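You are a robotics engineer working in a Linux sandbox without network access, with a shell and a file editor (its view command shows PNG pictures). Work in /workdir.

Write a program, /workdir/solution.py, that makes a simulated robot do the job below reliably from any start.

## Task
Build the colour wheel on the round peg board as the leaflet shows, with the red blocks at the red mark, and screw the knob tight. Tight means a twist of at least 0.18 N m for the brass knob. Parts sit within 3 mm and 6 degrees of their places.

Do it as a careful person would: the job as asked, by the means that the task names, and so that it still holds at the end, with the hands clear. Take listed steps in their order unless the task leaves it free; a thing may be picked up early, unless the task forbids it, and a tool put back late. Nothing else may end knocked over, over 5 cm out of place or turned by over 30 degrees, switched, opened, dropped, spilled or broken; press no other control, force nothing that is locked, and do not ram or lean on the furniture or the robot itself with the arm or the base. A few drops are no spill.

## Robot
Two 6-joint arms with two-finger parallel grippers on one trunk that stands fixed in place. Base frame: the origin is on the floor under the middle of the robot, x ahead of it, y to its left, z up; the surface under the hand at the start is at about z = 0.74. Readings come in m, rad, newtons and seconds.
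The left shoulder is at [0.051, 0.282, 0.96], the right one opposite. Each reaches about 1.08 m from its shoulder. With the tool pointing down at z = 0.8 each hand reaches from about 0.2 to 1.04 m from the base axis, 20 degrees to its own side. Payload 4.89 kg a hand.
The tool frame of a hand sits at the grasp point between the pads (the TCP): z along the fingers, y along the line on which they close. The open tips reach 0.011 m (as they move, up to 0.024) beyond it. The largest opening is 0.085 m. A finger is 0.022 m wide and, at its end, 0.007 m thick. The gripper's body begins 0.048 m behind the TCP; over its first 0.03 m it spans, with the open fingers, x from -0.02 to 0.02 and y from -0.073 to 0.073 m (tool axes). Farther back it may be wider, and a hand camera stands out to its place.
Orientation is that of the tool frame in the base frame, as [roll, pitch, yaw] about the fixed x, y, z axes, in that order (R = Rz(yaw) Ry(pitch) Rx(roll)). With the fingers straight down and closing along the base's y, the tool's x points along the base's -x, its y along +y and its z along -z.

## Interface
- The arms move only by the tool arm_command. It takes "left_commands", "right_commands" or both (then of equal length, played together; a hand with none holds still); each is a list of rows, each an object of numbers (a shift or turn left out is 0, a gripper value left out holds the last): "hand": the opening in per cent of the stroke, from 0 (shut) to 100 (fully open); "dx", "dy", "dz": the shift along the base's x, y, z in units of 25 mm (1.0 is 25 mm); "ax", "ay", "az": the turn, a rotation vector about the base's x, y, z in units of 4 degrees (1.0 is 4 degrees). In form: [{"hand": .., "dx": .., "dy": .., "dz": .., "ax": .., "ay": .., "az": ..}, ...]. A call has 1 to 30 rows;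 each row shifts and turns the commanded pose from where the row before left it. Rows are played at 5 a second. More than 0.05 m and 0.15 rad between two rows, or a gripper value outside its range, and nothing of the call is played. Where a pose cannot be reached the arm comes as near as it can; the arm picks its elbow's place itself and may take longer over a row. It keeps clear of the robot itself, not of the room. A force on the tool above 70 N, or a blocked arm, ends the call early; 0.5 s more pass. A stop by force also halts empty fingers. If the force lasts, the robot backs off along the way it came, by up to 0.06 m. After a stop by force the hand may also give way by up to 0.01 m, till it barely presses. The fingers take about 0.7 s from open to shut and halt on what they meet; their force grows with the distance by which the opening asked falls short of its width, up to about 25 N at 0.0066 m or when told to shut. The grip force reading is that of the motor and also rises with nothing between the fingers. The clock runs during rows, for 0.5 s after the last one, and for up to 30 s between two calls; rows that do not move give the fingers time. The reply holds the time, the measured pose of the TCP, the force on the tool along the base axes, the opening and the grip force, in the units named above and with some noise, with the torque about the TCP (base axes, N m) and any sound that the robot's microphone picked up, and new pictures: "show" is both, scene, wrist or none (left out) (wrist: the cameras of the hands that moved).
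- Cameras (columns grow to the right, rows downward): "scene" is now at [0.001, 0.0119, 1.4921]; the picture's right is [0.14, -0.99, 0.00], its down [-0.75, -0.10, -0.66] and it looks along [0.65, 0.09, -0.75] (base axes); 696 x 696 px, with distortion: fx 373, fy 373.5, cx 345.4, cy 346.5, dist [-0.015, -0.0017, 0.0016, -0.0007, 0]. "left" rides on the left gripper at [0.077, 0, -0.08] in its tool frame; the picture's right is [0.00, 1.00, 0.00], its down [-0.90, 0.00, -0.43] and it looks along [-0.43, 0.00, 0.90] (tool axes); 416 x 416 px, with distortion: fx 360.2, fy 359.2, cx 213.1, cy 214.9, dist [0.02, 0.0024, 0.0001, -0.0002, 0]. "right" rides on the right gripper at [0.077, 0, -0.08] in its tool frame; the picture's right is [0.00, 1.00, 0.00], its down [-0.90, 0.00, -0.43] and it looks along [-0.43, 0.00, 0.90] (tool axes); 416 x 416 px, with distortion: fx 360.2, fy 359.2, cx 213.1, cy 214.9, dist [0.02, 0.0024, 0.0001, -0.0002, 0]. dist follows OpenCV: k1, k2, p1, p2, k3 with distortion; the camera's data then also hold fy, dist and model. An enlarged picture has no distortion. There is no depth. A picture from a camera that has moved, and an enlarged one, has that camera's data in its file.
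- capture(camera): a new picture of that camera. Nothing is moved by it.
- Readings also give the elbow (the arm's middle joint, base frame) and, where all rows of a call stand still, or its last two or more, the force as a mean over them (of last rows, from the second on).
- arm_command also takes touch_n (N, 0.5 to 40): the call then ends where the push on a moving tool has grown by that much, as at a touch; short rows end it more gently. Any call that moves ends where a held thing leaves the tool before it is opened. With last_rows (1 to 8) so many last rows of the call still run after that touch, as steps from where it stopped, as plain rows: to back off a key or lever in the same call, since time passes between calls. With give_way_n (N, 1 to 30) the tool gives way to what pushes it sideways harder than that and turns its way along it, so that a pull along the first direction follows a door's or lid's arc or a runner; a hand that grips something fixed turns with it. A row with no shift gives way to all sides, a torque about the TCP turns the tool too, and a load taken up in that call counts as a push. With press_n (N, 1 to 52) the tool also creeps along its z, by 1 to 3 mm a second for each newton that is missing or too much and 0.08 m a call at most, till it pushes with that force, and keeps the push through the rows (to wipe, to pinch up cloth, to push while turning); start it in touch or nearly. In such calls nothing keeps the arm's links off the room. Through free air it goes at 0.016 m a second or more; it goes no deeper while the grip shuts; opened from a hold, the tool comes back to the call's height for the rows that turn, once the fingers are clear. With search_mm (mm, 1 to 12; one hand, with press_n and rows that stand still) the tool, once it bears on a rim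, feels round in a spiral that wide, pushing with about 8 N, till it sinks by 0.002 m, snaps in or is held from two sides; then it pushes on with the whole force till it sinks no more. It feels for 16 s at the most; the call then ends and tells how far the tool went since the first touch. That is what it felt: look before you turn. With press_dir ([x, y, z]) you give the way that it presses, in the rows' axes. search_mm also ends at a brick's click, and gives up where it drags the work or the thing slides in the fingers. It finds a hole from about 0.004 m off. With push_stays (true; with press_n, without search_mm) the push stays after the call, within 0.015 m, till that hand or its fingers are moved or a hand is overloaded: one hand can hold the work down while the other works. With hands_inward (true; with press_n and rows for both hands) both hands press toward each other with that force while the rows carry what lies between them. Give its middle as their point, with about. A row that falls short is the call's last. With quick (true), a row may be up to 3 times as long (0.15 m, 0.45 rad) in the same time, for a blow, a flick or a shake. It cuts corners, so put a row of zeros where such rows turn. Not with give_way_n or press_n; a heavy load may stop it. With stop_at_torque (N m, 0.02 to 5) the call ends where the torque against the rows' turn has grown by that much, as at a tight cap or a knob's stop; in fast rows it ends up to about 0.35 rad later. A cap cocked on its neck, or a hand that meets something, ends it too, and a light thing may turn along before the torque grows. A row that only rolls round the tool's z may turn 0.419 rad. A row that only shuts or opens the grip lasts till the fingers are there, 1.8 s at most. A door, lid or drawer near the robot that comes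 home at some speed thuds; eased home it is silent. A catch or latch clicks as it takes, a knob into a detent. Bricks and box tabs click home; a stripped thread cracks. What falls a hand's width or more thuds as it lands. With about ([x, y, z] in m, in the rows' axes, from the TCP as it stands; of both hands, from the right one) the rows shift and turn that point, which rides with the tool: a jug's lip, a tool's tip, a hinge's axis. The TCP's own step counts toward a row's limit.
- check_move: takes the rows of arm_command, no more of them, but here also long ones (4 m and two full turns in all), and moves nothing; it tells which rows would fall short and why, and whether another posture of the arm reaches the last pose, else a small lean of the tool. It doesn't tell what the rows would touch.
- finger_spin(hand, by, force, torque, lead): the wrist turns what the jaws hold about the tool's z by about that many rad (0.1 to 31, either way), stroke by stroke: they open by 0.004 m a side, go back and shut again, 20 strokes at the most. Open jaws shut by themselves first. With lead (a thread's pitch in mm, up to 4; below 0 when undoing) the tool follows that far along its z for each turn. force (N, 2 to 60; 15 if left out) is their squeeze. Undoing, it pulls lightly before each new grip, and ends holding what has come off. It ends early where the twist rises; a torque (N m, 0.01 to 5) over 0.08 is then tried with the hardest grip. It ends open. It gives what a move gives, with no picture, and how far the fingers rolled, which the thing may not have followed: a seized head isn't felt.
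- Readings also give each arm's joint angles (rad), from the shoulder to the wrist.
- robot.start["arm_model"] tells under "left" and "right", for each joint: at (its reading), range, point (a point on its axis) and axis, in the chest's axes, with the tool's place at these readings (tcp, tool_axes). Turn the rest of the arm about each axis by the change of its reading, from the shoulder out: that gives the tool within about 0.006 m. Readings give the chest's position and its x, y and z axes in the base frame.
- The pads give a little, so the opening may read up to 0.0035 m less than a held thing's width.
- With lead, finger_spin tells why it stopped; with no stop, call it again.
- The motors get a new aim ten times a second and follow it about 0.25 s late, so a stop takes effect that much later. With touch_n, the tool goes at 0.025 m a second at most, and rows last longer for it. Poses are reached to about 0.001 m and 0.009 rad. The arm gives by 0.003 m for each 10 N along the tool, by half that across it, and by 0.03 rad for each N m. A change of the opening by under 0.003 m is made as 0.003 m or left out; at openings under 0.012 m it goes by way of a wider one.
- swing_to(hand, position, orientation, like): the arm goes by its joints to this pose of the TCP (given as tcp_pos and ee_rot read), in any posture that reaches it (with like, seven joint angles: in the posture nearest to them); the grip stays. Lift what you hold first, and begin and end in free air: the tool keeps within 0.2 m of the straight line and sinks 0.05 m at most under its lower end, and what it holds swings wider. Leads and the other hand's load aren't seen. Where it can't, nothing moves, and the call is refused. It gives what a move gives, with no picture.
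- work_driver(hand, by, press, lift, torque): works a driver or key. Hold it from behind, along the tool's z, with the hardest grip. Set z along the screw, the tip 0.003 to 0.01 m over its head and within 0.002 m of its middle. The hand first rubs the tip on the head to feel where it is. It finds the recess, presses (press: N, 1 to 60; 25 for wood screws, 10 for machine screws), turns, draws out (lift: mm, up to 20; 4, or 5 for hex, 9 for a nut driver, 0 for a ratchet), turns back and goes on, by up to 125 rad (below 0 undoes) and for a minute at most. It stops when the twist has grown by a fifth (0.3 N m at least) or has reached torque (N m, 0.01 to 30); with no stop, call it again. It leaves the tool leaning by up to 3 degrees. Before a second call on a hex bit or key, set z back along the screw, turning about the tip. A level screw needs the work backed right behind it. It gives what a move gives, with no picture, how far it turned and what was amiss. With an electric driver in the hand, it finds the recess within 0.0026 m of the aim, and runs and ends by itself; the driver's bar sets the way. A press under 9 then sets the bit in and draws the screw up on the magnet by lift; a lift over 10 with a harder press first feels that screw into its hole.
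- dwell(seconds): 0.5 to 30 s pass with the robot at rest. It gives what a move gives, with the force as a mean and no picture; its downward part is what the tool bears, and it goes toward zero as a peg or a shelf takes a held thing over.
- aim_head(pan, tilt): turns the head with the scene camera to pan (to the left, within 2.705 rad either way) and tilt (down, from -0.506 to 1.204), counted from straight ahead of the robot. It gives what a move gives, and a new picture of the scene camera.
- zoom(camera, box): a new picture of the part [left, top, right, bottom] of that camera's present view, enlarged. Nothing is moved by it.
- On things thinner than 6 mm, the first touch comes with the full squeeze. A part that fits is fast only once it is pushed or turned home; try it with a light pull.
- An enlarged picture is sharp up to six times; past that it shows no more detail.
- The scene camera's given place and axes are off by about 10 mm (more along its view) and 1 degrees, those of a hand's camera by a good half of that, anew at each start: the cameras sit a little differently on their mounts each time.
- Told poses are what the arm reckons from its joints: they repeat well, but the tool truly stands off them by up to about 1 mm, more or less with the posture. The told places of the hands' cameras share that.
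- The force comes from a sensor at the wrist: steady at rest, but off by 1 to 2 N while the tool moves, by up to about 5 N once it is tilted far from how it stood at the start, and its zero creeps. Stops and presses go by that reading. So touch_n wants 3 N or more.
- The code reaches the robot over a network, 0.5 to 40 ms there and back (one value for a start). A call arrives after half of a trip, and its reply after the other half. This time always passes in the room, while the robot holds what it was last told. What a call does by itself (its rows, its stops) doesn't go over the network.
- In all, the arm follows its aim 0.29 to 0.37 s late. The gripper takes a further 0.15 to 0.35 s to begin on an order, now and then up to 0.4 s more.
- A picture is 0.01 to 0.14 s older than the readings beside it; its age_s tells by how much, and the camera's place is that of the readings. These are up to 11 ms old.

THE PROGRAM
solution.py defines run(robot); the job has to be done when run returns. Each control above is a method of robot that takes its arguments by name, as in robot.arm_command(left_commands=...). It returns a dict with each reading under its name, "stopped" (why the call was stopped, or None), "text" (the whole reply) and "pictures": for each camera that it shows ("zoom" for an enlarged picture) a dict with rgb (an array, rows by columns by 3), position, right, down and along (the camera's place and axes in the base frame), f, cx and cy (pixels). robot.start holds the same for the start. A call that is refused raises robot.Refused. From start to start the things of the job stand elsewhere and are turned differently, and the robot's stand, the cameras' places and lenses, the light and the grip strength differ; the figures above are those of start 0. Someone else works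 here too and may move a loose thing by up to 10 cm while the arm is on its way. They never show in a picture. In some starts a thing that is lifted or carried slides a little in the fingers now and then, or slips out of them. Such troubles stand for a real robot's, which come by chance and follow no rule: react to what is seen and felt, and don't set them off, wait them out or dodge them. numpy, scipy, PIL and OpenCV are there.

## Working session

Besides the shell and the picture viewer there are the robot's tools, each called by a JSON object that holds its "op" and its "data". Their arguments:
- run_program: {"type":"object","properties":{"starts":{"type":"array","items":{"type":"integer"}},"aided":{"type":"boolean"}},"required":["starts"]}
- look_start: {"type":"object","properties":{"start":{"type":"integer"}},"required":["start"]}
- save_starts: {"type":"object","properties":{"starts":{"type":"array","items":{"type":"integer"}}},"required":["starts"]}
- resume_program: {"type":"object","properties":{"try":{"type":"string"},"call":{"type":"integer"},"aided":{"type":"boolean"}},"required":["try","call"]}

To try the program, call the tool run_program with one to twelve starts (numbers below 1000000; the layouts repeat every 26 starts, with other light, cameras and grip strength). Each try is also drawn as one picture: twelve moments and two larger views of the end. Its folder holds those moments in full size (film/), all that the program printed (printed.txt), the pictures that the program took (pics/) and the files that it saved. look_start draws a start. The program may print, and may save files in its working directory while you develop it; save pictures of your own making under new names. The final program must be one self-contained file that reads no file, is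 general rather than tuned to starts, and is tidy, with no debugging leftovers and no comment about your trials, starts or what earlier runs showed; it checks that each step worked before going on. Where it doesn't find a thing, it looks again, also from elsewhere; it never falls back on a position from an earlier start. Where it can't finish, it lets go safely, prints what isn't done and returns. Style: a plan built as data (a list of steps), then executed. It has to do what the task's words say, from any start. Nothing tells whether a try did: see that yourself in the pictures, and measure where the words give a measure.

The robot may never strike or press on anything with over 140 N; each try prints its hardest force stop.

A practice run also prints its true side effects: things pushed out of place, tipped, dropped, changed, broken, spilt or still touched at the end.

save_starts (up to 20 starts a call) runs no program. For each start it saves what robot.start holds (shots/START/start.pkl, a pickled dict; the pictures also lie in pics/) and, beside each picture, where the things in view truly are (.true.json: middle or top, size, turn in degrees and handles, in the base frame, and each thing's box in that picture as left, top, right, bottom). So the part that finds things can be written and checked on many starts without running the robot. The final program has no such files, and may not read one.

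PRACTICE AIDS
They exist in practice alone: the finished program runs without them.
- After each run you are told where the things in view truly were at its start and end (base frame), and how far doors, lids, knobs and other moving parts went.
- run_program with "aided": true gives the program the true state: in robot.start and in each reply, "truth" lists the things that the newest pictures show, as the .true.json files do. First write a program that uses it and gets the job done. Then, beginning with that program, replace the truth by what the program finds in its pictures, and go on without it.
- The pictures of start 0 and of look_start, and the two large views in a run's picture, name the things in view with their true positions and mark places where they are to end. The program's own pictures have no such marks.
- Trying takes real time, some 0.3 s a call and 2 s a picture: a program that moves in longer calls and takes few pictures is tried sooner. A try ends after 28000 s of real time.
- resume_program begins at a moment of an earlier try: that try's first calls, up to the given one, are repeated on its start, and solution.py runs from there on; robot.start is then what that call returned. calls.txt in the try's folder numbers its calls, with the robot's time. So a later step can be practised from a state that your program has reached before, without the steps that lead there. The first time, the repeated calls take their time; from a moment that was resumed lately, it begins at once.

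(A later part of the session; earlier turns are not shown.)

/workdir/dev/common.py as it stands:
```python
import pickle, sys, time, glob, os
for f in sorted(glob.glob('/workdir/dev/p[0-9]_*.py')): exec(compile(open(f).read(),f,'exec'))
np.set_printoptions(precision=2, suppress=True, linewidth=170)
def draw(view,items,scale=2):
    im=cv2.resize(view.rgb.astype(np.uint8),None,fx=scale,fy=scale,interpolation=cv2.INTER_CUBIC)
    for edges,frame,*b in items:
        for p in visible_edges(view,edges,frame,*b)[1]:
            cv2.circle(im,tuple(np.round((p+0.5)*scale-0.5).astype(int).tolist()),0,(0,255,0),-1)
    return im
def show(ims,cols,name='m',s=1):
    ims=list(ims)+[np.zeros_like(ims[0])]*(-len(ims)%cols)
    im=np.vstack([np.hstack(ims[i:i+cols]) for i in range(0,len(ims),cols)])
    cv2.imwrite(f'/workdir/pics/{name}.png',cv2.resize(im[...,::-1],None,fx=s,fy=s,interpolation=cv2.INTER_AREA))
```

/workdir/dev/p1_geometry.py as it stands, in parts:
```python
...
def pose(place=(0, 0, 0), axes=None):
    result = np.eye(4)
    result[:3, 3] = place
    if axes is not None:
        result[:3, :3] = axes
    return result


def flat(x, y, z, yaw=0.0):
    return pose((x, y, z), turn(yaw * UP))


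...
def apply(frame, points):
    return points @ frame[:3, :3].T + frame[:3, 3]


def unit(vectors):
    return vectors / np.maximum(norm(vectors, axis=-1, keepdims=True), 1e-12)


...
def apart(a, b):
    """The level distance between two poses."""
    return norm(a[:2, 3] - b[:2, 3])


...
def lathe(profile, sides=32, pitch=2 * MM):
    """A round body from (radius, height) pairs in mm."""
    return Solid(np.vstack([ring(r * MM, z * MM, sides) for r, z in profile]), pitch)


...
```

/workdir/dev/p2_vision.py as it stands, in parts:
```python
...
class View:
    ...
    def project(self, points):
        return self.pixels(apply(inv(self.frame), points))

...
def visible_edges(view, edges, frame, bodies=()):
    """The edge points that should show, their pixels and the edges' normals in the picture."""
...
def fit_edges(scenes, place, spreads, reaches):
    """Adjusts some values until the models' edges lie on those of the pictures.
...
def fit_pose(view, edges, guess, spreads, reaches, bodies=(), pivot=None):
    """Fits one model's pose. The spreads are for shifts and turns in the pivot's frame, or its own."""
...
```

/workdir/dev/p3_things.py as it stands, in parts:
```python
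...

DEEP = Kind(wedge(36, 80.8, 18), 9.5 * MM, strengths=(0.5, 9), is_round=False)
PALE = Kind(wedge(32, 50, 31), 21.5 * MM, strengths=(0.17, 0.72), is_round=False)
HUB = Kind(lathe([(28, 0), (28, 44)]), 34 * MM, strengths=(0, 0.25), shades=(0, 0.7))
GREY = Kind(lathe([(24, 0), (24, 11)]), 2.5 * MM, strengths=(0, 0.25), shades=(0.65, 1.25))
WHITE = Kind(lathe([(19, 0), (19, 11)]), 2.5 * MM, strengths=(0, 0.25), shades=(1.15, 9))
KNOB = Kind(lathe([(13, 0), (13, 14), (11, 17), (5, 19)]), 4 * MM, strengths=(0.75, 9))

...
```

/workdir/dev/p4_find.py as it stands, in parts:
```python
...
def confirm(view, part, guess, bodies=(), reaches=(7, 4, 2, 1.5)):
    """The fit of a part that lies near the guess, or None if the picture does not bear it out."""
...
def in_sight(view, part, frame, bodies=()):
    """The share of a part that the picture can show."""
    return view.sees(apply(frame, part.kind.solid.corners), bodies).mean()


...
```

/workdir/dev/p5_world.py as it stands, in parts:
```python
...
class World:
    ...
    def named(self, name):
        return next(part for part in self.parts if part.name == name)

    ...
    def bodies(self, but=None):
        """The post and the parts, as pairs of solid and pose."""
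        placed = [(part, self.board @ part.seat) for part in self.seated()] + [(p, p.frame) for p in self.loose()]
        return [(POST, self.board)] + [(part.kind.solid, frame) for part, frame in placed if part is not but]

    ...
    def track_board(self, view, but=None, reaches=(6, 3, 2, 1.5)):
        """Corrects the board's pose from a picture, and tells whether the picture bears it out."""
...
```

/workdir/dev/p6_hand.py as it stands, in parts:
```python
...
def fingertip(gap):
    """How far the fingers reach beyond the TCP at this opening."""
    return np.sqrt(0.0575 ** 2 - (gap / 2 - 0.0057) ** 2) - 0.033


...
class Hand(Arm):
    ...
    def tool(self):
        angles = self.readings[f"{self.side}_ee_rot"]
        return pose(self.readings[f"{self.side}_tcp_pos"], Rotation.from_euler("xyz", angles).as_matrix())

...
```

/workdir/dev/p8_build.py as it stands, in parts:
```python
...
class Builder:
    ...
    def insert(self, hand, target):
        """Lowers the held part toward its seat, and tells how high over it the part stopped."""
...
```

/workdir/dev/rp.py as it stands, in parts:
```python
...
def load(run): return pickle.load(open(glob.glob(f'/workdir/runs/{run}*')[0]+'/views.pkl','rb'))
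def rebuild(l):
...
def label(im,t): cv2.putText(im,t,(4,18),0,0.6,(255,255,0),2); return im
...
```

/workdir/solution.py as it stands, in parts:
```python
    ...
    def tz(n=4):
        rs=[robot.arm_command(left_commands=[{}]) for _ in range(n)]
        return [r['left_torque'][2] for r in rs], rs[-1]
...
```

{"op": "resume_program", "data": {"try": "009_start0", "call": 408, "aided": true}}

```text
start 0: the program crashed; ended at 728 s after 12 calls; force stops 0; side effects: none; picture: runs/010_start0/film.png
truly, at the start (base frame, m): round peg board middle [0.854, 0.179, 0.79], turned -88.0 degrees; deep red block middle [0.643, 0.291, 0.749], turned 172.0 degrees; deep orange block middle [0.736, 0.362, 0.749], turned 87.0 degrees; deep yellow block middle [0.927, 0.499, 0.749], turned -74.0 degrees; deep green block middle [0.841, 0.369, 0.749], turned -78.0 degrees; deep teal block middle [0.831, 0.511, 0.749], turned -77.0 degrees; deep blue block middle [0.67, 0.537, 0.749], turned -1.0 degrees; deep purple block middle [0.656, 0.41, 0.749], turned 135.0 degrees; deep pink block middle [0.967, 0.405, 0.749], turned -164.0 degrees; pale red block middle [0.98, -0.136, 0.755], turned 89.0 degrees; pale orange block middle [0.987, -0.044, 0.755], turned -126.0 degrees; pale yellow block middle [0.64, -0.121, 0.755], turned 95.0 degrees; pale green block middle [0.836, -0.115, 0.755], turned -109.0 degrees; pale teal block middle [0.878, -0.012, 0.755], turned -68.0 degrees; pale blue block middle [0.653, 0.135, 0.755], turned 87.0 degrees; pale purple block middle [0.705, 0.01, 0.755], turned -79.0 degrees
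truly, at the end (base frame, m): round peg board middle [0.854, 0.179, 0.79], turned -88.0 degrees; deep red block middle [0.772, 0.177, 0.769], turned 92.0 degrees; deep orange block middle [0.797, 0.119, 0.769], turned 137.0 degrees; deep yellow block middle [0.856, 0.097, 0.769], turned -178.0 degrees; deep green block middle [0.913, 0.123, 0.769], turned -133.0 degrees; deep teal block middle [0.936, 0.182, 0.769], turned -88.0 degrees; deep blue block middle [0.91, 0.239, 0.769], turned -43.0 degrees; deep purple block middle [0.852, 0.261, 0.769], turned 2.0 degrees; deep pink block middle [0.794, 0.236, 0.769], turned 46.0 degrees; pale red block middle [0.807, 0.178, 0.775], turned 91.0 degrees; pale orange block middle [0.822, 0.145, 0.775], turned 137.0 degrees; pale yellow block middle [0.855, 0.133, 0.775], turned -178.0 degrees; pale green block middle [0.887, 0.147, 0.775], turned -133.0 degrees; pale teal block middle [0.9, 0.18, 0.775], turned -88.0 degrees; pale blue block middle [0.885, 0.213, 0.775], turned -44.0 degrees; pale purple block middle [0.852, 0.225, 0.775], turned 2.0 degrees
[{'name': 'round peg board', 'centre': [0.854, 0.179, 0.79], 'size': [0.24, 0.24, 0.1], 'yaw': -88.0 ['round peg board']
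Traceback (most recent call last):
  File "solution.py", line 7, in run
    print('zero',tz(10)[0], [robot.capture(camera='left')['left_torque'][2] for _ in range(3)])
                             ~~~~~~~~~~~~~~~~~~~~~~~~~~~~^^^^^^^^^^^^^^^
KeyError: 'left_torque'
```

```bash
cd /workdir; python3 - <<'EOF'
s=open('solution.py').read().split('\n')
s=[l for l in s if 'capture' not in l]
s.insert(5,"    print('zero',tz(10)[0])")
open('solution.py','w').write('\n'.join(s))
EOF
cat solution.py | head -8
```

```text
import numpy as np
def run(robot):
    def tz(n=4):
        rs=[robot.arm_command(left_commands=[{}]) for _ in range(n)]
        return [r['left_torque'][2] for r in rs], rs[-1]
    print('zero',tz(10)[0])
    r=robot.finger_spin(hand='left',by=31,force=8,torque=0.06,lead=1.25); print(r['stopped'],r['t'],r['fingers rolled'],r['strokes'],r['left_tcp_pos'],r['left_joint angles'][-1])
    j=r['left_joint angles'][-1]
```

{"op": "resume_program", "data": {"try": "009_start0", "call": 408}}

```text
start 0: the program ran to its end; ended at 886 s after 69 calls; force stops 0; side effects: none; picture: runs/011_start0/film.png
truly, at the start (base frame, m): round peg board middle [0.854, 0.179, 0.79], turned -88.0 degrees; deep red block middle [0.643, 0.291, 0.749], turned 172.0 degrees; deep orange block middle [0.736, 0.362, 0.749], turned 87.0 degrees; deep yellow block middle [0.927, 0.499, 0.749], turned -74.0 degrees; deep green block middle [0.841, 0.369, 0.749], turned -78.0 degrees; deep teal block middle [0.831, 0.511, 0.749], turned -77.0 degrees; deep blue block middle [0.67, 0.537, 0.749], turned -1.0 degrees; deep purple block middle [0.656, 0.41, 0.749], turned 135.0 degrees; deep pink block middle [0.967, 0.405, 0.749], turned -164.0 degrees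; pale red block middle [0.98, -0.136, 0.755], turned 89.0 degrees; pale orange block middle [0.987, -0.044, 0.755], turned -126.0 degrees; pale yellow block middle [0.64, -0.121, 0.755], turned 95.0 degrees; pale green block middle [0.836, -0.115, 0.755], turned -109.0 degrees; pale teal block middle [0.878, -0.012, 0.755], turned -68.0 degrees; pale blue block middle [0.653, 0.135, 0.755], turned 87.0 degrees; pale purple block middle [0.705, 0.01, 0.755], turned -79.0 degrees
truly, at the end (base frame, m): round peg board middle [0.854, 0.179, 0.79], turned -88.0 degrees; deep red block middle [0.772, 0.177, 0.769], turned 92.0 degrees; deep orange block middle [0.797, 0.12, 0.769], turned 137.0 degrees; deep yellow block middle [0.856, 0.097, 0.769], turned -178.0 degrees; deep green block middle [0.913, 0.123, 0.769], turned -133.0 degrees; deep teal block middle [0.936, 0.182, 0.769], turned -88.0 degrees; deep blue block middle [0.91, 0.239, 0.769], turned -43.0 degrees; deep purple block middle [0.852, 0.261, 0.769], turned 2.0 degrees; deep pink block middle [0.794, 0.236, 0.769], turned 46.0 degrees; pale red block middle [0.807, 0.178, 0.775], turned 91.0 degrees; pale orange block middle [0.822, 0.146, 0.775], turned 137.0 degrees; pale yellow block middle [0.855, 0.133, 0.775], turned -178.0 degrees; pale green block middle [0.887, 0.147, 0.775], turned -133.0 degrees; pale teal block middle [0.9, 0.18, 0.775], turned -88.0 degrees; pale blue block middle [0.885, 0.213, 0.775], turned -44.0 degrees; pale purple block middle [0.852, 0.225, 0.775], turned 2.0 degrees
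zero [0.03, 0.03, 0.02, 0.03, 0.02, 0.03, 0.03, 0.02, 0.03, 0.02]
the twist at the wrist rose to the torque asked for 766.5 5.655 4 [0.8536, 0.1791, 0.8555] -1.257
shut 24.6 0.0255 [-3.133, -0.011, 2.899] [0.11, 0.06, 0.0]
[(2.855, 0.03), (2.803, 0.14), (2.752, 0.12), (2.702, 0.15), (2.648, 0.19), (2.595, 0.23), (2.543, 0.29), (2.496, 0.29), (2.438, 0.27), (2.391, 0.25), (2.334, 0.22), (2.279, 0.18), (2.23, 0.17), (2.175, 0.12), (2.119, 0.08), (2.065, 0.02), (2.016, 0.16), (1.969, 0.27), (1.918, 0.33), (1.867, 0.25), (1.806, 0.23), (1.757, 0.2), (1.705, 0.15), (1.651, 0.12), (1.599, 0.09), (1.544, 0.04), (1.492, 0.1), (1.447, 0.22), (1.391, 0.33), (1.344, 0.29)]
rest [0.17, 0.14, 0.13, 0.13, 0.12, 0.12, 0.12, 0.12, 0.12, 0.11, 0.1, 0.12] 25.1
zero [0.02, 0.02, 0.03, 0.02, 0.03, 0.03, 0.03, 0.02, 0.03, 0.03]
0.2 the twist at the wrist rose to the torque asked for 834.0 0.332 2 [0.8539, 0.179, 0.8547] -2.117
0.23 None 871.7 3.002 4 [0.8535, 0.179, 0.8543] -1.972
0.26 the twist at the wrist rose to the torque asked for 886.1 0.122 2 [0.8536, 0.1789, 0.8542] -2.175
```

```bash
cd /workdir; cat > solution.py <<'EOF'
import numpy as np
np.set_printoptions(precision=1,suppress=True,linewidth=200)
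def run(robot):
    P=lambda r:np.array(r['left_tcp_pos'])*1e3
    row=lambda d:dict(zip(('dx','dy','dz'),(float(x)/25 for x in d)))
    r=robot.start; p0=P(r)
    def extra(r): return {k:v for k,v in r.items() if not k.startswith(('left_','right_','chest','head','pictures','text')) and v is not None}
    r=robot.arm_command(left_commands=[{}]*2,press_n=10,search_mm=2.5,press_dir=[0,0,-1]); print('search',P(r)-p0,r['left_force'],extra(r))
    p1=P(r)
    for off in ((0,1.0),(0,-1.0),(0,1.6),(1.0,0),(-1.0,0),(0,-2.0),(0,2.5),(0,-3.5)):
        r=robot.arm_command(left_commands=[row((0,0,6))]*2)
        r=robot.arm_command(left_commands=[row(p1+(*off,12)-P(r))])
        a=P(r)-p1; t=r['t']
        r=robot.arm_command(left_commands=[row((0,0,-2.75))]*4,touch_n=12); print(off,a,'->',P(r)-p1,r['left_force'],bool(r['stopped']))
        if P(r)[2]-p1[2]>4:
            r=robot.arm_command(left_commands=[{}]*2,press_n=10,search_mm=3,press_dir=[0,0,-1]); print('   search',P(r)-p1,r['left_force'],round(r['t']-t,1),str(r['stopped'])[:150])
            if P(r)[2]-p1[2]<3: p1[:2]=P(r)[:2]
    r=robot.arm_command(left_commands=[row((0,0,20))]*3)
    rng=np.random.default_rng(0); aim=P(r)
    for size in (1,4,12,35):
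        e=[]
        for i in range(10):
            d=np.array([0,0,size*(-1)**i]) if size>1 else rng.normal(size=3)*.5; aim=aim+d
            r=robot.arm_command(left_commands=[row(d/2)]*2); e.append(P(r)-aim)
        print(size,np.array(e).T)
EOF
```

```text
(no output)
```

{"op": "resume_program", "data": {"try": "008_start0", "call": 161}}

```text
start 0: the program ran to its end; ended at 316 s after 68 calls; force stops 0; side effects: wheel deep purple is still touched; picture: runs/012_start0/film.png
truly, at the start (base frame, m): round peg board middle [0.854, 0.179, 0.79], turned -88.0 degrees; deep red block middle [0.643, 0.291, 0.749], turned 172.0 degrees; deep orange block middle [0.736, 0.362, 0.749], turned 87.0 degrees; deep yellow block middle [0.927, 0.499, 0.749], turned -74.0 degrees; deep green block middle [0.841, 0.369, 0.749], turned -78.0 degrees; deep teal block middle [0.831, 0.511, 0.749], turned -77.0 degrees; deep blue block middle [0.67, 0.537, 0.749], turned -1.0 degrees; deep purple block middle [0.656, 0.41, 0.749], turned 135.0 degrees; deep pink block middle [0.967, 0.405, 0.749], turned -164.0 degrees; pale red block middle [0.98, -0.136, 0.755], turned 89.0 degrees; pale orange block middle [0.987, -0.044, 0.755], turned -126.0 degrees; pale yellow block middle [0.64, -0.121, 0.755], turned 95.0 degrees; pale green block middle [0.836, -0.115, 0.755], turned -109.0 degrees; pale teal block middle [0.878, -0.012, 0.755], turned -68.0 degrees; pale blue block middle [0.653, 0.135, 0.755], turned 87.0 degrees; pale purple block middle [0.705, 0.01, 0.755], turned -79.0 degrees
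truly, at the end (base frame, m): round peg board middle [0.851, 0.182, 0.79], turned -88.0 degrees; deep red block middle [0.77, 0.179, 0.769], turned 92.0 degrees; deep orange block middle [0.795, 0.122, 0.769], turned 137.0 degrees; deep yellow block middle [0.854, 0.1, 0.769], turned -178.0 degrees; deep green block middle [0.91, 0.125, 0.769], turned -133.0 degrees; deep teal block middle [0.932, 0.184, 0.769], turned -89.0 degrees; deep blue block middle [0.908, 0.241, 0.769], turned -43.0 degrees; deep purple block middle [0.848, 0.263, 0.828], turned 2.0 degrees; deep pink block middle [0.967, 0.405, 0.749], turned -164.0 degrees; pale red block middle [0.98, -0.136, 0.755], turned 89.0 degrees; pale orange block middle [0.987, -0.044, 0.755], turned -126.0 degrees; pale yellow block middle [0.64, -0.121, 0.755], turned 95.0 degrees; pale green block middle [0.836, -0.115, 0.755], turned -109.0 degrees; pale teal block middle [0.878, -0.012, 0.755], turned -68.0 degrees; pale blue block middle [0.653, 0.135, 0.755], turned 87.0 degrees; pale purple block middle [0.705, 0.01, 0.755], turned -79.0 degrees
search [-3.   1.8 -9.7] [-8.9, 3.3, 7.9] {'t': 229.0, "left joints allow a turn about the tool's z of": [2.967, -2.967], 'the left tool went since the first touch': [-0.0032, 0.002, -0.003]}
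(0, 1.0) [-0.1  0.6 12.8] -> [0.5 0.3 2. ] [3.9, -2.0, 1.4] False
(0, -1.0) [ 0.  -1.1 12.3] -> [ 0.  -0.3  1.1] [0.0, 2.6, 0.5] False
(0, 1.6) [-0.4  1.8 12.1] -> [-0.1  0.9  1.3] [1.7, -3.2, 0.7] False
(1.0, 0) [ 0.9  0.2 11.8] -> [0.4 0.2 1. ] [-1.9, 0.1, 1.0] False
(-1.0, 0) [-1.4 -0.8 12. ] -> [-0.5 -0.2  1. ] [3.4, 0.5, 0.4] False
(0, -2.0) [ 0.6 -1.8 11.9] -> [ 0.7 -1.8  8. ] [0.9, 0.1, 0.9] True
   search [-0.6 -0.2 -0.1] [0.8, 0.2, 1.4] 7.3 stopped in row 2 (left hand): it sank and bears again, or is held from two sides; the commanded pose is now the measured one
(0, 2.5) [ 0.5  2.3 11.6] -> [0.5 1.1 1.3] [0.9, -3.6, 0.7] False
(0, -3.5) [ 0.2 -3.2 12.1] -> [ 0.1 -3.1  8. ] [1.1, 0.2, 1.1] True
   search [0.  0.4 0. ] [1.1, -0.3, 1.2] 8.0 stopped in row 2 (left hand): it sank and bears again, or is held from two sides; the commanded pose is now the measured one
1 [[-0.1 -0.1  0.1 -0.3  0.   0.5  0.3 -0.5 -0.1  0.2]
 [ 0.1  0.3  0.2  0.3  0.2  0.5 -0.1  0.3  0.4  0.5]
 [-0.5 -0.7 -0.3 -0.4 -0.   0.1  0.2 -0.  -0.2 -0.2]]
4 [[ 0.3 -0.1  0.  -0.4 -0.1 -0.2 -0.1 -0.1  0.1 -0.1]
 [ 0.4 -0.3 -0.1  0.  -0.1  0.3  0.2  0.5  0.1  0.3]
 [-0.3 -0.  -0.4 -0.  -0.2 -0.1  0.1 -0.   0.3  0.2]]
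12 [[-0.2  0.1 -0.3  0.   0.   0.1  0.2  0.2 -0.5 -0.3]
 [ 0.2  0.3  0.3  0.5  0.5  0.4  0.6  0.6 -0.4 -0.3]
 [-0.6  0.1 -0.3 -0.5 -0.5  0.1 -0.5  0.4 -0.   0.3]]
35 [[-0.4 -0.3 -0.2  0.2  0.   0.3  0.   0.2  0.   0. ]
 [-0.2 -0.5 -0.2  0.  -0.3 -0.2 -0.1  0.  -0.1  0.1]
 [-0.5  0.4  0.3  0.1 -0.3 -0.4 -0.4  0.1 -0.4  0.2]]
```

```bash
cd /workdir/dev; cat > b8.py <<'EOF'
from rp import *
L=load(sys.argv[1]); prev={}
for l in L:
    for n,f,z in l['snap']['parts']:
        if z: continue
        p=prev.get(n)
        if p is not None and f is None and n not in [h[2] for h in l['snap']['hands']] and prev.get(n+'k'): print(l['n'],n,'lost',p[:2,3]*1e3)
        if p is not None and f is not None and apart(p,f)>0.004: print(l['n'],n,'moved',p[:2,3]*1e3,f[:2,3]*1e3)
        prev[n+'k']=f is not None
        if f is not None: prev[n]=f
EOF
python3 b8.py 008; python3 rp.py 008 300 337 5 0.8
```

```text
206 pale red block moved [ 979.47 -135.64] [ 930. -135.]
232 pale orange block moved [986.14 -43.99] [795. -15.]
308 brass knob lost [ 726.65 -230.66]
337 black hub moved [ 877.54 -309.7 ] [ 875.6 -305.3]
396 brass knob moved [ 728.54 -230.71] [ 705. -180.]
```

View /workdir/pics/m.png

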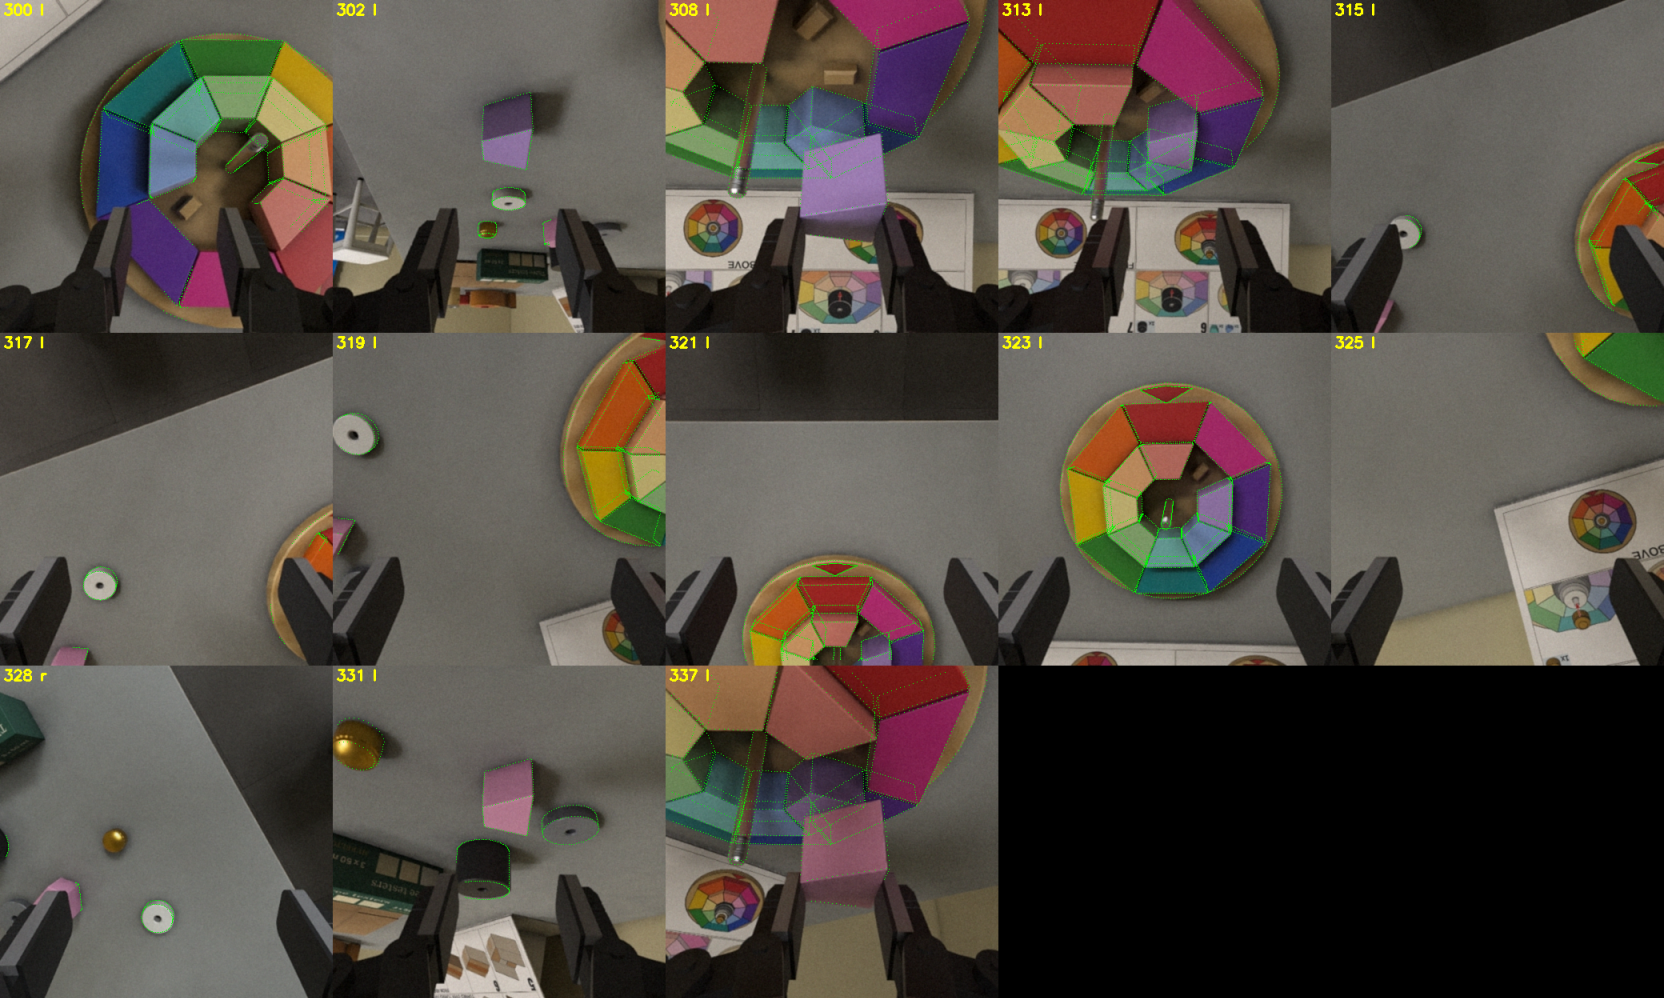

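```bash
cd /workdir/dev; cat > b9.py <<'EOF'
from rp import *
obs={}
for run in sys.argv[1:]:
  for l in load(run):
    if l['cam']=='scene' or l['n']<36: continue
    w,v,held=rebuild(l)
    if held: v.screens.append((held.kind.solid,v.tool@v.hold))
    if norm(v.eye-w.board[:3,3])<.3 and w.seated(): w.track_board(v)
    for p in w.parts:
        f=w.board@p.seat if p.seated else p.frame
        if f is None or norm(v.eye-f[:3,3])>.27: continue
        if not p.seated:
            fit=in_sight(v,p,f,w.bodies(p))>.7 and confirm(v,p,f,w.bodies(p))
            if not fit: continue
            f=fit.frame
        elif in_sight(v,p,f,w.bodies(p))<.3: continue
        obs.setdefault((p.kind,p.seated),[]).append((v,f,w.bodies(p),l['n']))
for name in ('DEEP','PALE','HUB','GREY','WHITE','KNOB'):
  k=globals()[name]
  for seated in (False,True):
    res=[]
    for v,f,b,n in obs.get((k,seated),[]):
        c=v.frame; slant=np.degrees(np.arccos(unit(v.eye-f[:3,3])[2]))
        S=(lambda q:np.diag([1+q[3],1+q[3],1+q[5],1])) if k.is_round else (lambda q:np.diag([1+q[3],1+q[4],1+q[5],1]))
        fit=fit_edges([(v,k.solid.edges,b)],lambda q:[(c,f@flat(q[0],q[1],0,q[2])@S(q))],[.003 if not seated else .0005]*2+[.03,.05,.05,.1],(3,2,1.5,1.5))
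        d=np.ptp(k.solid.corners,axis=0)*1e3*(1+fit.values[3:])
        if fit.count>30: res.append([*d,fit.values[0]*1e3,fit.support,slant,n])
    res=np.array(res)
    if len(res):
        print(name,seated,len(res),np.median(res,0)[:5],'iqr',(np.percentile(res,75,axis=0)-np.percentile(res,25,axis=0))[:4])
        if k.is_round: print(res[:,[0,2,4,5,6]].T)
EOF
python3 b9.py 008; python3 -c "
import json
for t in json.load(open('../shots/0/pics/000_scene.true.json'))['things'][::8]: print(t)"
```

```text
DEEP False 10 [36.21 81.1  18.    0.02  1.  ] iqr [0.56 0.11 0.73 0.07]
DEEP True 124 [36.09 81.38 17.86 -0.06  0.97] iqr [0.4  0.74 0.69 0.19]
PALE False 21 [31.98 49.89 31.54  0.04  1.  ] iqr [0.26 0.78 1.87 0.14]
PALE True 90 [31.94 50.07 31.13  0.09  0.96] iqr [0.36 0.5  0.62 0.14]
HUB False 1 [57.23 56.   44.96  0.32  1.  ] iqr [0. 0. 0. 0.]
[[ 57.23]
 [ 44.96]
 [  1.  ]
 [  2.69]
 [345.  ]]
HUB True 5 [57.03 56.   43.96  0.23  0.76] iqr [0.8  0.   0.75 0.21]
[[ 57.51  57.03  56.35  57.81  56.71]
 [ 44.41  43.96  43.66  42.36  44.54]
 [  0.85   0.85   0.62   0.76   0.7 ]
 [  1.71   1.    19.45  16.78  19.05]
 [356.   369.   378.   383.   404.  ]]
GREY False 4 [47.95 48.   10.94  0.03  0.88] iqr [0.22 0.   0.22 0.11]
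[[ 47.51  47.9   47.99  48.12]
 [ 11.07  10.6   10.87  11.01]
 [  0.93   0.76   0.83   0.94]
 [ 18.71  57.86  22.67   2.11]
 [206.   331.   345.   358.  ]]
GREY True 5 [48.3  48.   10.84  0.18  0.93] iqr [0.15 0.   0.07 0.15]
[[ 48.26  48.3   48.41  48.    48.5 ]
 [ 10.99  10.78  10.86  10.79  10.84]
 [  1.     0.89   0.93   0.93   0.91]
 [  1.2   23.86  20.12  23.36  19.2 ]
 [369.   378.   383.   404.   413.  ]]
WHITE False 2 [38.39 38.   10.66  0.31  0.92] iqr [0.07 0.   0.18 0.24]
[[ 38.46  38.32]
 [ 10.47  10.84]
 [  0.87   0.97]
 [ 55.4   21.81]
 [248.   372.  ]]
WHITE True 3 [38.11 38.   10.88 -0.49  0.91] iqr [0.09 0.   0.32 0.17]
[[ 38.03  38.21  38.11]
 [ 10.88  10.87  11.5 ]
 [  0.98   0.75   0.91]
 [ 21.17  24.74  20.14]
 [383.   404.   413.  ]]
KNOB False 2 [25.47 26.   18.77  0.14  0.65] iqr [0.02 0.   0.03 0.3 ]
[[ 25.45  25.49]
 [ 18.74  18.8 ]
 [  0.62   0.68]
 [  7.24  21.41]
 [385.   398.  ]]
KNOB True 1 [25.16 26.   19.74 -0.42  0.59] iqr [0. 0. 0. 0.]
[[ 25.16]
 [ 19.74]
 [  0.59]
 [ 21.18]
 [413.  ]]
{'name': 'round peg board', 'centre': [0.854, 0.179, 0.79], 'size': [0.24, 0.24, 0.1], 'yaw': -88.0, 'tilt': 0, 'foot_top_z': [0.74, 0.84], 'box': [286, 265, 366, 321]}
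{'name': 'deep pink block', 'centre': [0.967, 0.405, 0.749], 'size': [0.082, 0.036, 0.018], 'yaw': -164.0, 'tilt': 0, 'foot_top_z': [0.74, 0.758], 'box': [258, 253, 270, 272]}
```

```bash
cd /workdir/dev; sed -i 's/wedge(36, 80.8, 18)/wedge(36, 81.3, 18)/; s/lathe(\[(28, 0), (28, 44)\])/lathe([(28.5, 0), (28.5, 44)])/; s/lathe(\[(13, 0), (13, 14), (11, 17), (5, 19)\])/lathe([(12.8, 0), (12.8, 14), (11, 17), (5, 19)])/' p3_things.py; cat > b10.py <<'EOF'
from rp import *
ims=[]; ns=list(map(int,sys.argv[2:]))
for l in load(sys.argv[1]):
    if l['cam']=='scene': continue
    w,v,held=rebuild(l)
    if not held: continue
    solid=held.kind.solid; pivot=v.tool@pose((fingertip(v.gap)-5*MM)*UP); out=''
    for play in ((3*MM,.5*MM,1*MM,.3*DEG,.3*DEG,.3*DEG),HOLD_PLAY):
        fit=fit_pose(v,solid.edges,v.tool@v.hold,play,(10,6,3,2,1.5),pivot=pivot); out+=' %s %.2f %d'%(fit.values*([1e3]*3+[57]*3),fit.support,fit.count)
    print(l['n'],held.name[:11],out)
    if l['n'] in ns: ims.append(label(draw(v,[(solid.edges,fit.frame)],2),str(l['n'])))
show(ims,2)
EOF
python3 b10.py 008 159 128 268 404
```

```text
76 deep red bl  [-0.5  -0.07  0.6  -0.02  0.05  0.02] 0.98 62 [-0.75 -0.09  0.58 -0.03  1.16  0.02] 0.95 60
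89 deep orange  [-0.37  0.13  0.67  0.    0.01  0.04] 0.89 55 [-0.65  0.1   1.17  0.14  0.57  0.1 ] 1.00 62
102 deep yellow  [-0.61 -0.31  0.65  0.05 -0.02 -0.12] 0.91 73 [-0.64 -0.2   0.75  0.15 -0.32 -0.3 ] 0.93 75
115 deep green   [-0.52 -0.23  0.91  0.04  0.02 -0.11] 0.98 61 [-0.8  -0.19  1.07  0.09  0.82 -0.25] 1.00 63
128 deep teal b  [-1.11  0.1   0.35 -0.02 -0.02  0.03] 0.78 62 [-1.39  0.21  1.4  -0.1   0.84 -0.02] 0.82 66
133 deep teal b  [ 0.05  0.01  0.22 -0.01  0.07 -0.01] 0.86 69 [ 0.07 -0.02  0.12 -0.07  0.41 -0.06] 0.81 65
146 deep blue b  [-1.32 -0.34 -0.03  0.    0.01 -0.09] 0.89 70 [-1.52 -0.21  0.88 -0.03  0.66 -0.22] 0.93 74
159 deep purple  [-0.18 -0.24  0.55  0.04  0.02 -0.13] 0.95 59 [-0.63 -0.33  0.03  0.17  2.23 -0.44] 0.95 77
164 deep purple  [-0.41  0.25  0.63  0.02  0.07 -0.04] 0.98 79 [-0.44  0.25  0.63 -0.02  0.29 -0.09] 0.94 76
169 deep purple  [-0.52  0.26  0.49 -0.    0.04 -0.01] 0.96 78 [-0.56  0.27  0.55 -0.04  0.11 -0.03] 0.94 76
182 deep pink b  [-0.27 -0.02  0.07  0.03 -0.04 -0.02] 0.89 73 [-0.27 -0.06  0.46  0.04  0.36  0.02] 0.98 80
187 deep pink b  [-0.12 -0.06  0.11 -0.    0.01  0.  ] 0.96 79 [-0.11 -0.07  0.12 -0.01  0.04  0.01] 0.96 79
201 pale red bl  [-0.98 -0.05  0.88  0.02 -0.08 -0.07] 0.85 57 [-0.45  0.19  0.61 -0.08 -1.36 -0.09] 1.00 67
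214 pale red bl  [ 0.21 -0.07 -0.1  -0.    0.    0.01] 0.86 18 [ 0.31 -0.08 -0.28 -0.02  0.23  0.05] 0.90 19
227 pale orange  [ 0.21 -0.03  0.02  0.02  0.   -0.02] 1.00 21 [ 0.2  -0.01 -0.02  0.07  0.17 -0.11] 1.00 21
241 pale orange  [-0.05 -0.04 -0.05 -0.   -0.    0.  ] 0.70 14 [-0.55 -0.32  0.63  0.06 -0.86 -0.05] 0.89 17
254 pale yellow  [-0.25 -0.16 -0.01  0.02  0.03 -0.08] 0.82 68 [-0.58 -0.08  0.89  0.04  0.77 -0.35] 0.99 82
268 pale green   [-0.38  0.06  0.11  0.01  0.   -0.01] 0.76 16 [-0.48  0.08  0.27  0.03  0.22 -0.04] 0.76 16
282 pale teal b  [ 0.28  0.08  0.09 -0.01 -0.    0.01] 1.00 21 [ 0.11  0.09  0.37 -0.03 -0.02  0.03] 1.00 21
295 pale blue b  [ 0.07  0.26 -0.01 -0.02 -0.    0.03] 0.95 19 [ 0.19  0.35 -0.27 -0.09 -0.63  0.12] 0.95 19
308 pale purple  [-1.34 -0.13  0.72 -0.04 -0.05 -0.04] 0.86 68 [-1.57 -0.09  1.46 -0.07  0.51 -0.05] 1.00 80
337 pale pink b  [-1.61 -0.29  1.03 -0.03 -0.06 -0.06] 0.91 70 [-1.83 -0.22  1.55 -0.03  0.12 -0.11] 1.00 76
351 black hub  [ 0.9  -0.3   0.01  0.02 -0.01  0.01] 1.00 58 [ 0.91 -0.31 -0.1   0.19  0.39  0.1 ] 1.00 102
364 grey disc  [ 0.69  0.15 -0.46 -0.    0.   -0.  ] 0.87 41 [ 0.8   0.12 -0.84  0.04  0.87  0.02] 0.91 43
378 white disc  [ 0.07  0.01 -0.01 -0.   -0.02 -0.  ] 0.80 39 [-0.36 -0.12  0.48  0.03 -0.79  0.01] 0.92 45
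391 brass knob  [-0.06 -0.13 -0.    0.    0.01  0.  ] 0.75 18 [ 0.43 -0.13  0.31  0.02 -3.09  0.01] 0.71 17
404 brass knob  [ 0.04 -0.05 -0.02 -0.    0.   -0.  ] 0.67 14 [ 0.07 -0.09 -0.1  -0.02  0.68 -0.  ] 0.81 17
```

View /workdir/pics/m.png

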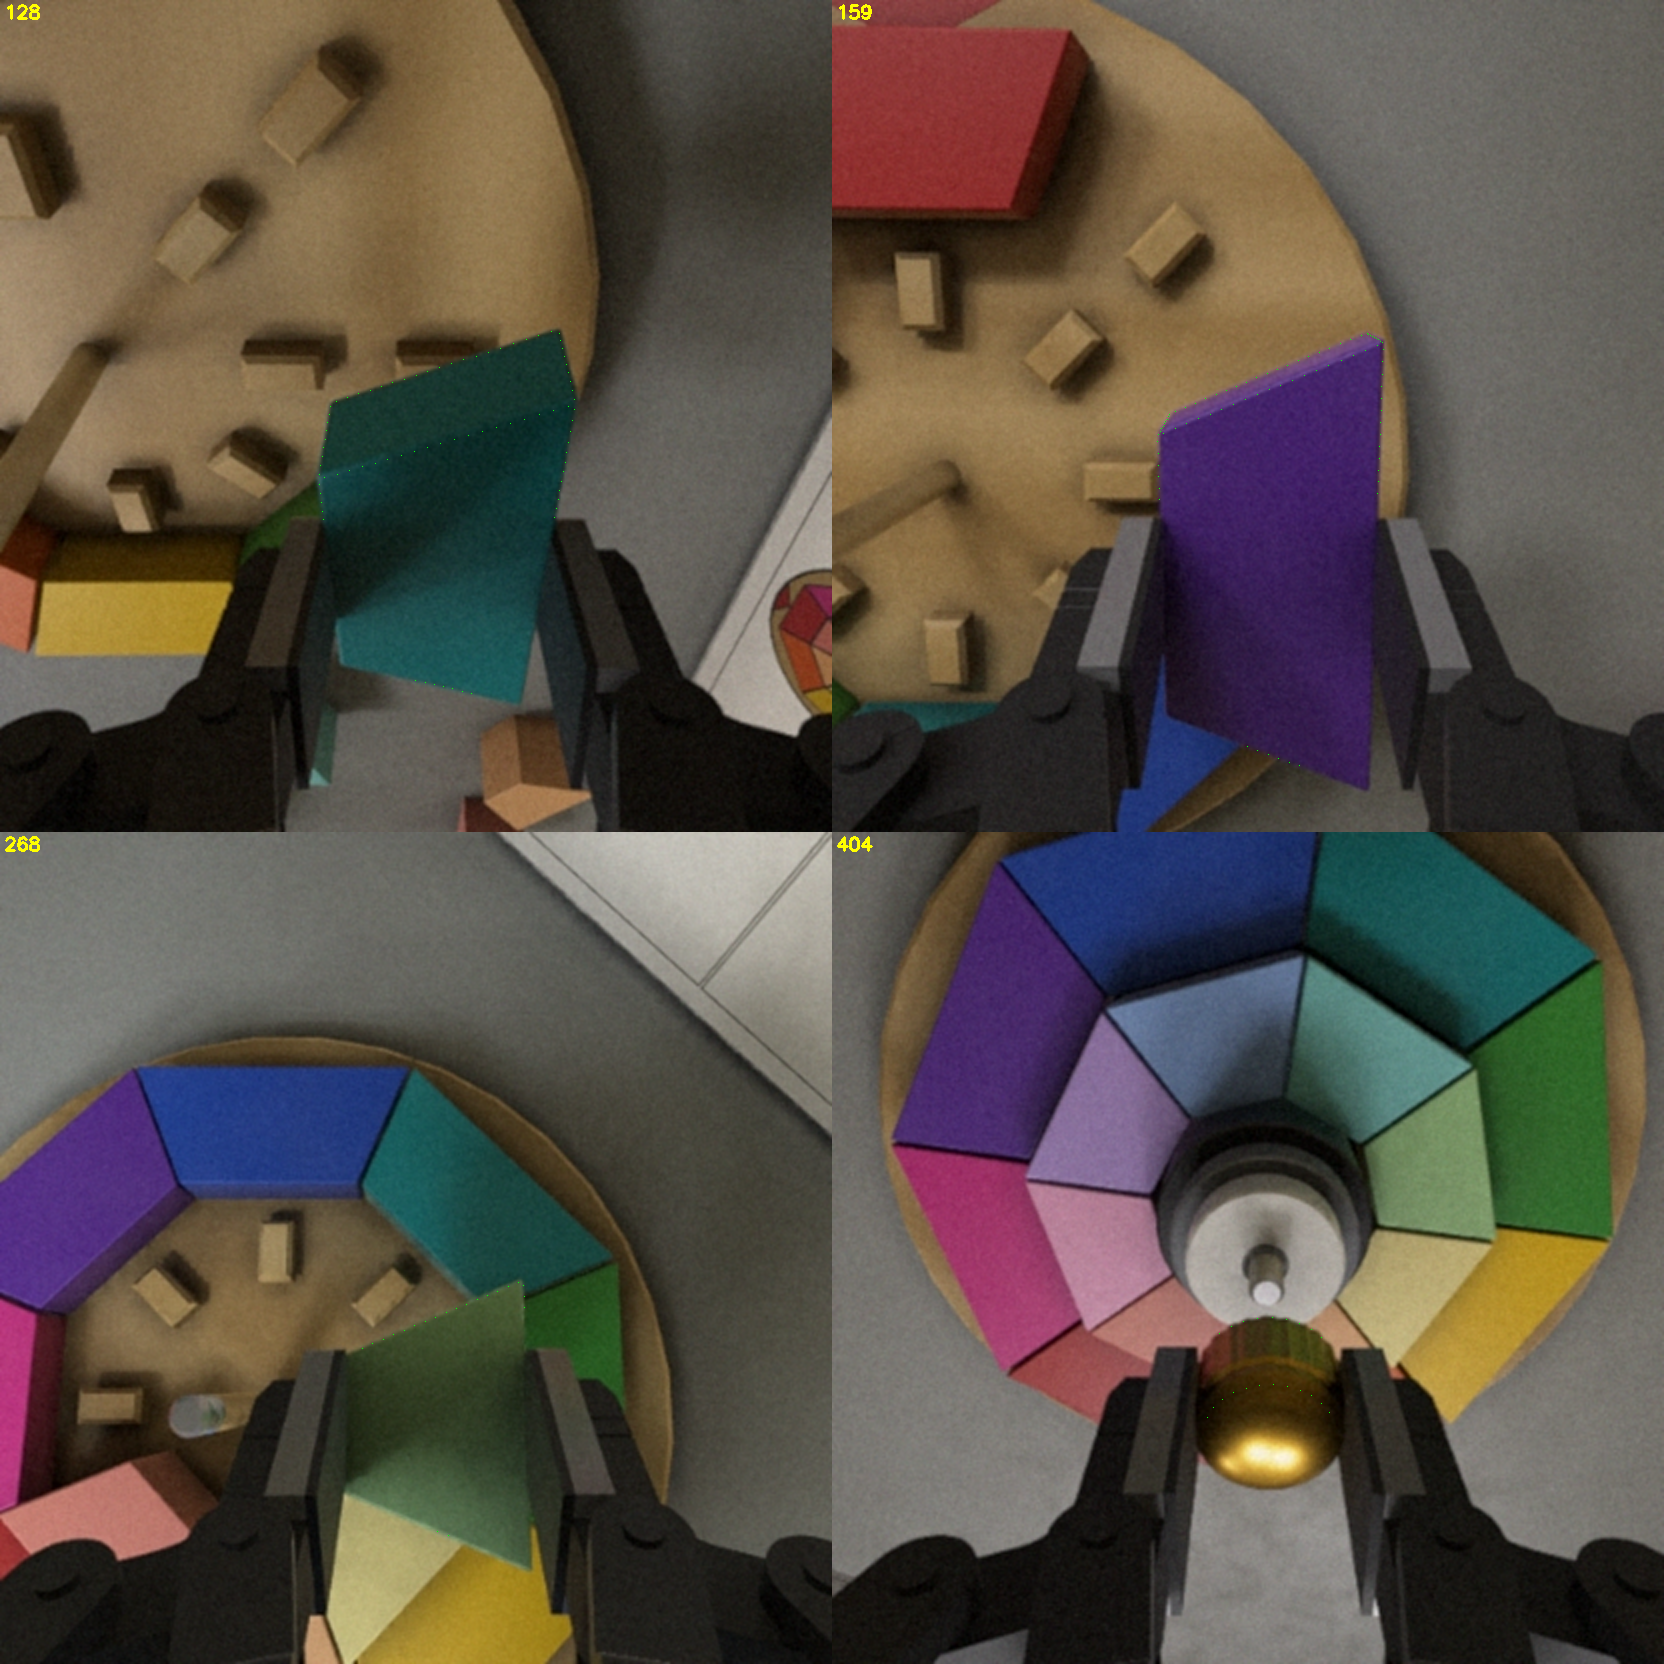

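```bash
cd /workdir/dev; cat > b11.py <<'EOF'
from rp import *
K=lathe(eval(sys.argv[1])); ims=[]
for l in load('008'):
    if l['n'] not in (302,331,391,404,398,413): continue
    w,v,held=rebuild(l); p=w.named('brass knob')
    f=v.tool@v.hold if held is p else w.board@p.seat if p.seated else flat(.7285,-.2307,w.level) if l['n']<390 else p.frame
    fit=fit_pose(v,K.edges,f,(3*MM,3*MM,.3*MM,0,0,0),(8,4,2,1.5)); print(l['n'],fit.support,fit.count,fit.values*1e3)
    c=v.project(apply(fit.frame,K.middle)); s=int(0.022*360/norm(v.eye-f[:3,3])); k=520/(2*s)
    im=cv2.warpAffine(np.clip(v.rgb*1.4,0,255).astype(np.uint8),np.array([[k,0,260-k*c[0]],[0,k,260-k*c[1]]]),(520,520),flags=cv2.INTER_CUBIC)
    for q in visible_edges(v,K.edges,fit.frame)[1]: cv2.circle(im,tuple(np.round((q-c)*k+260).astype(int).tolist()),2,(0,255,0),-1)
    ims.append(im)
show(ims,3)
EOF
python3 b11.py "[(12.8,0),(12.8,12),(11.8,15),(8.5,17.6),(3.5,19)]"
```

```text
302 0.8846153846153846 46 [ 0.14 -0.49 -0.  ]
331 0.8974358974358975 35 [ 0.46 -1.84  0.04]
391 1.0 11 [-0.15  0.2   0.  ]
398 0.8333333333333334 40 [-0.89 -0.51  0.01]
404 1.0 9 [-0.01  0.1   0.  ]
413 0.9375 45 [-0.55 -0.47  0.01]
```

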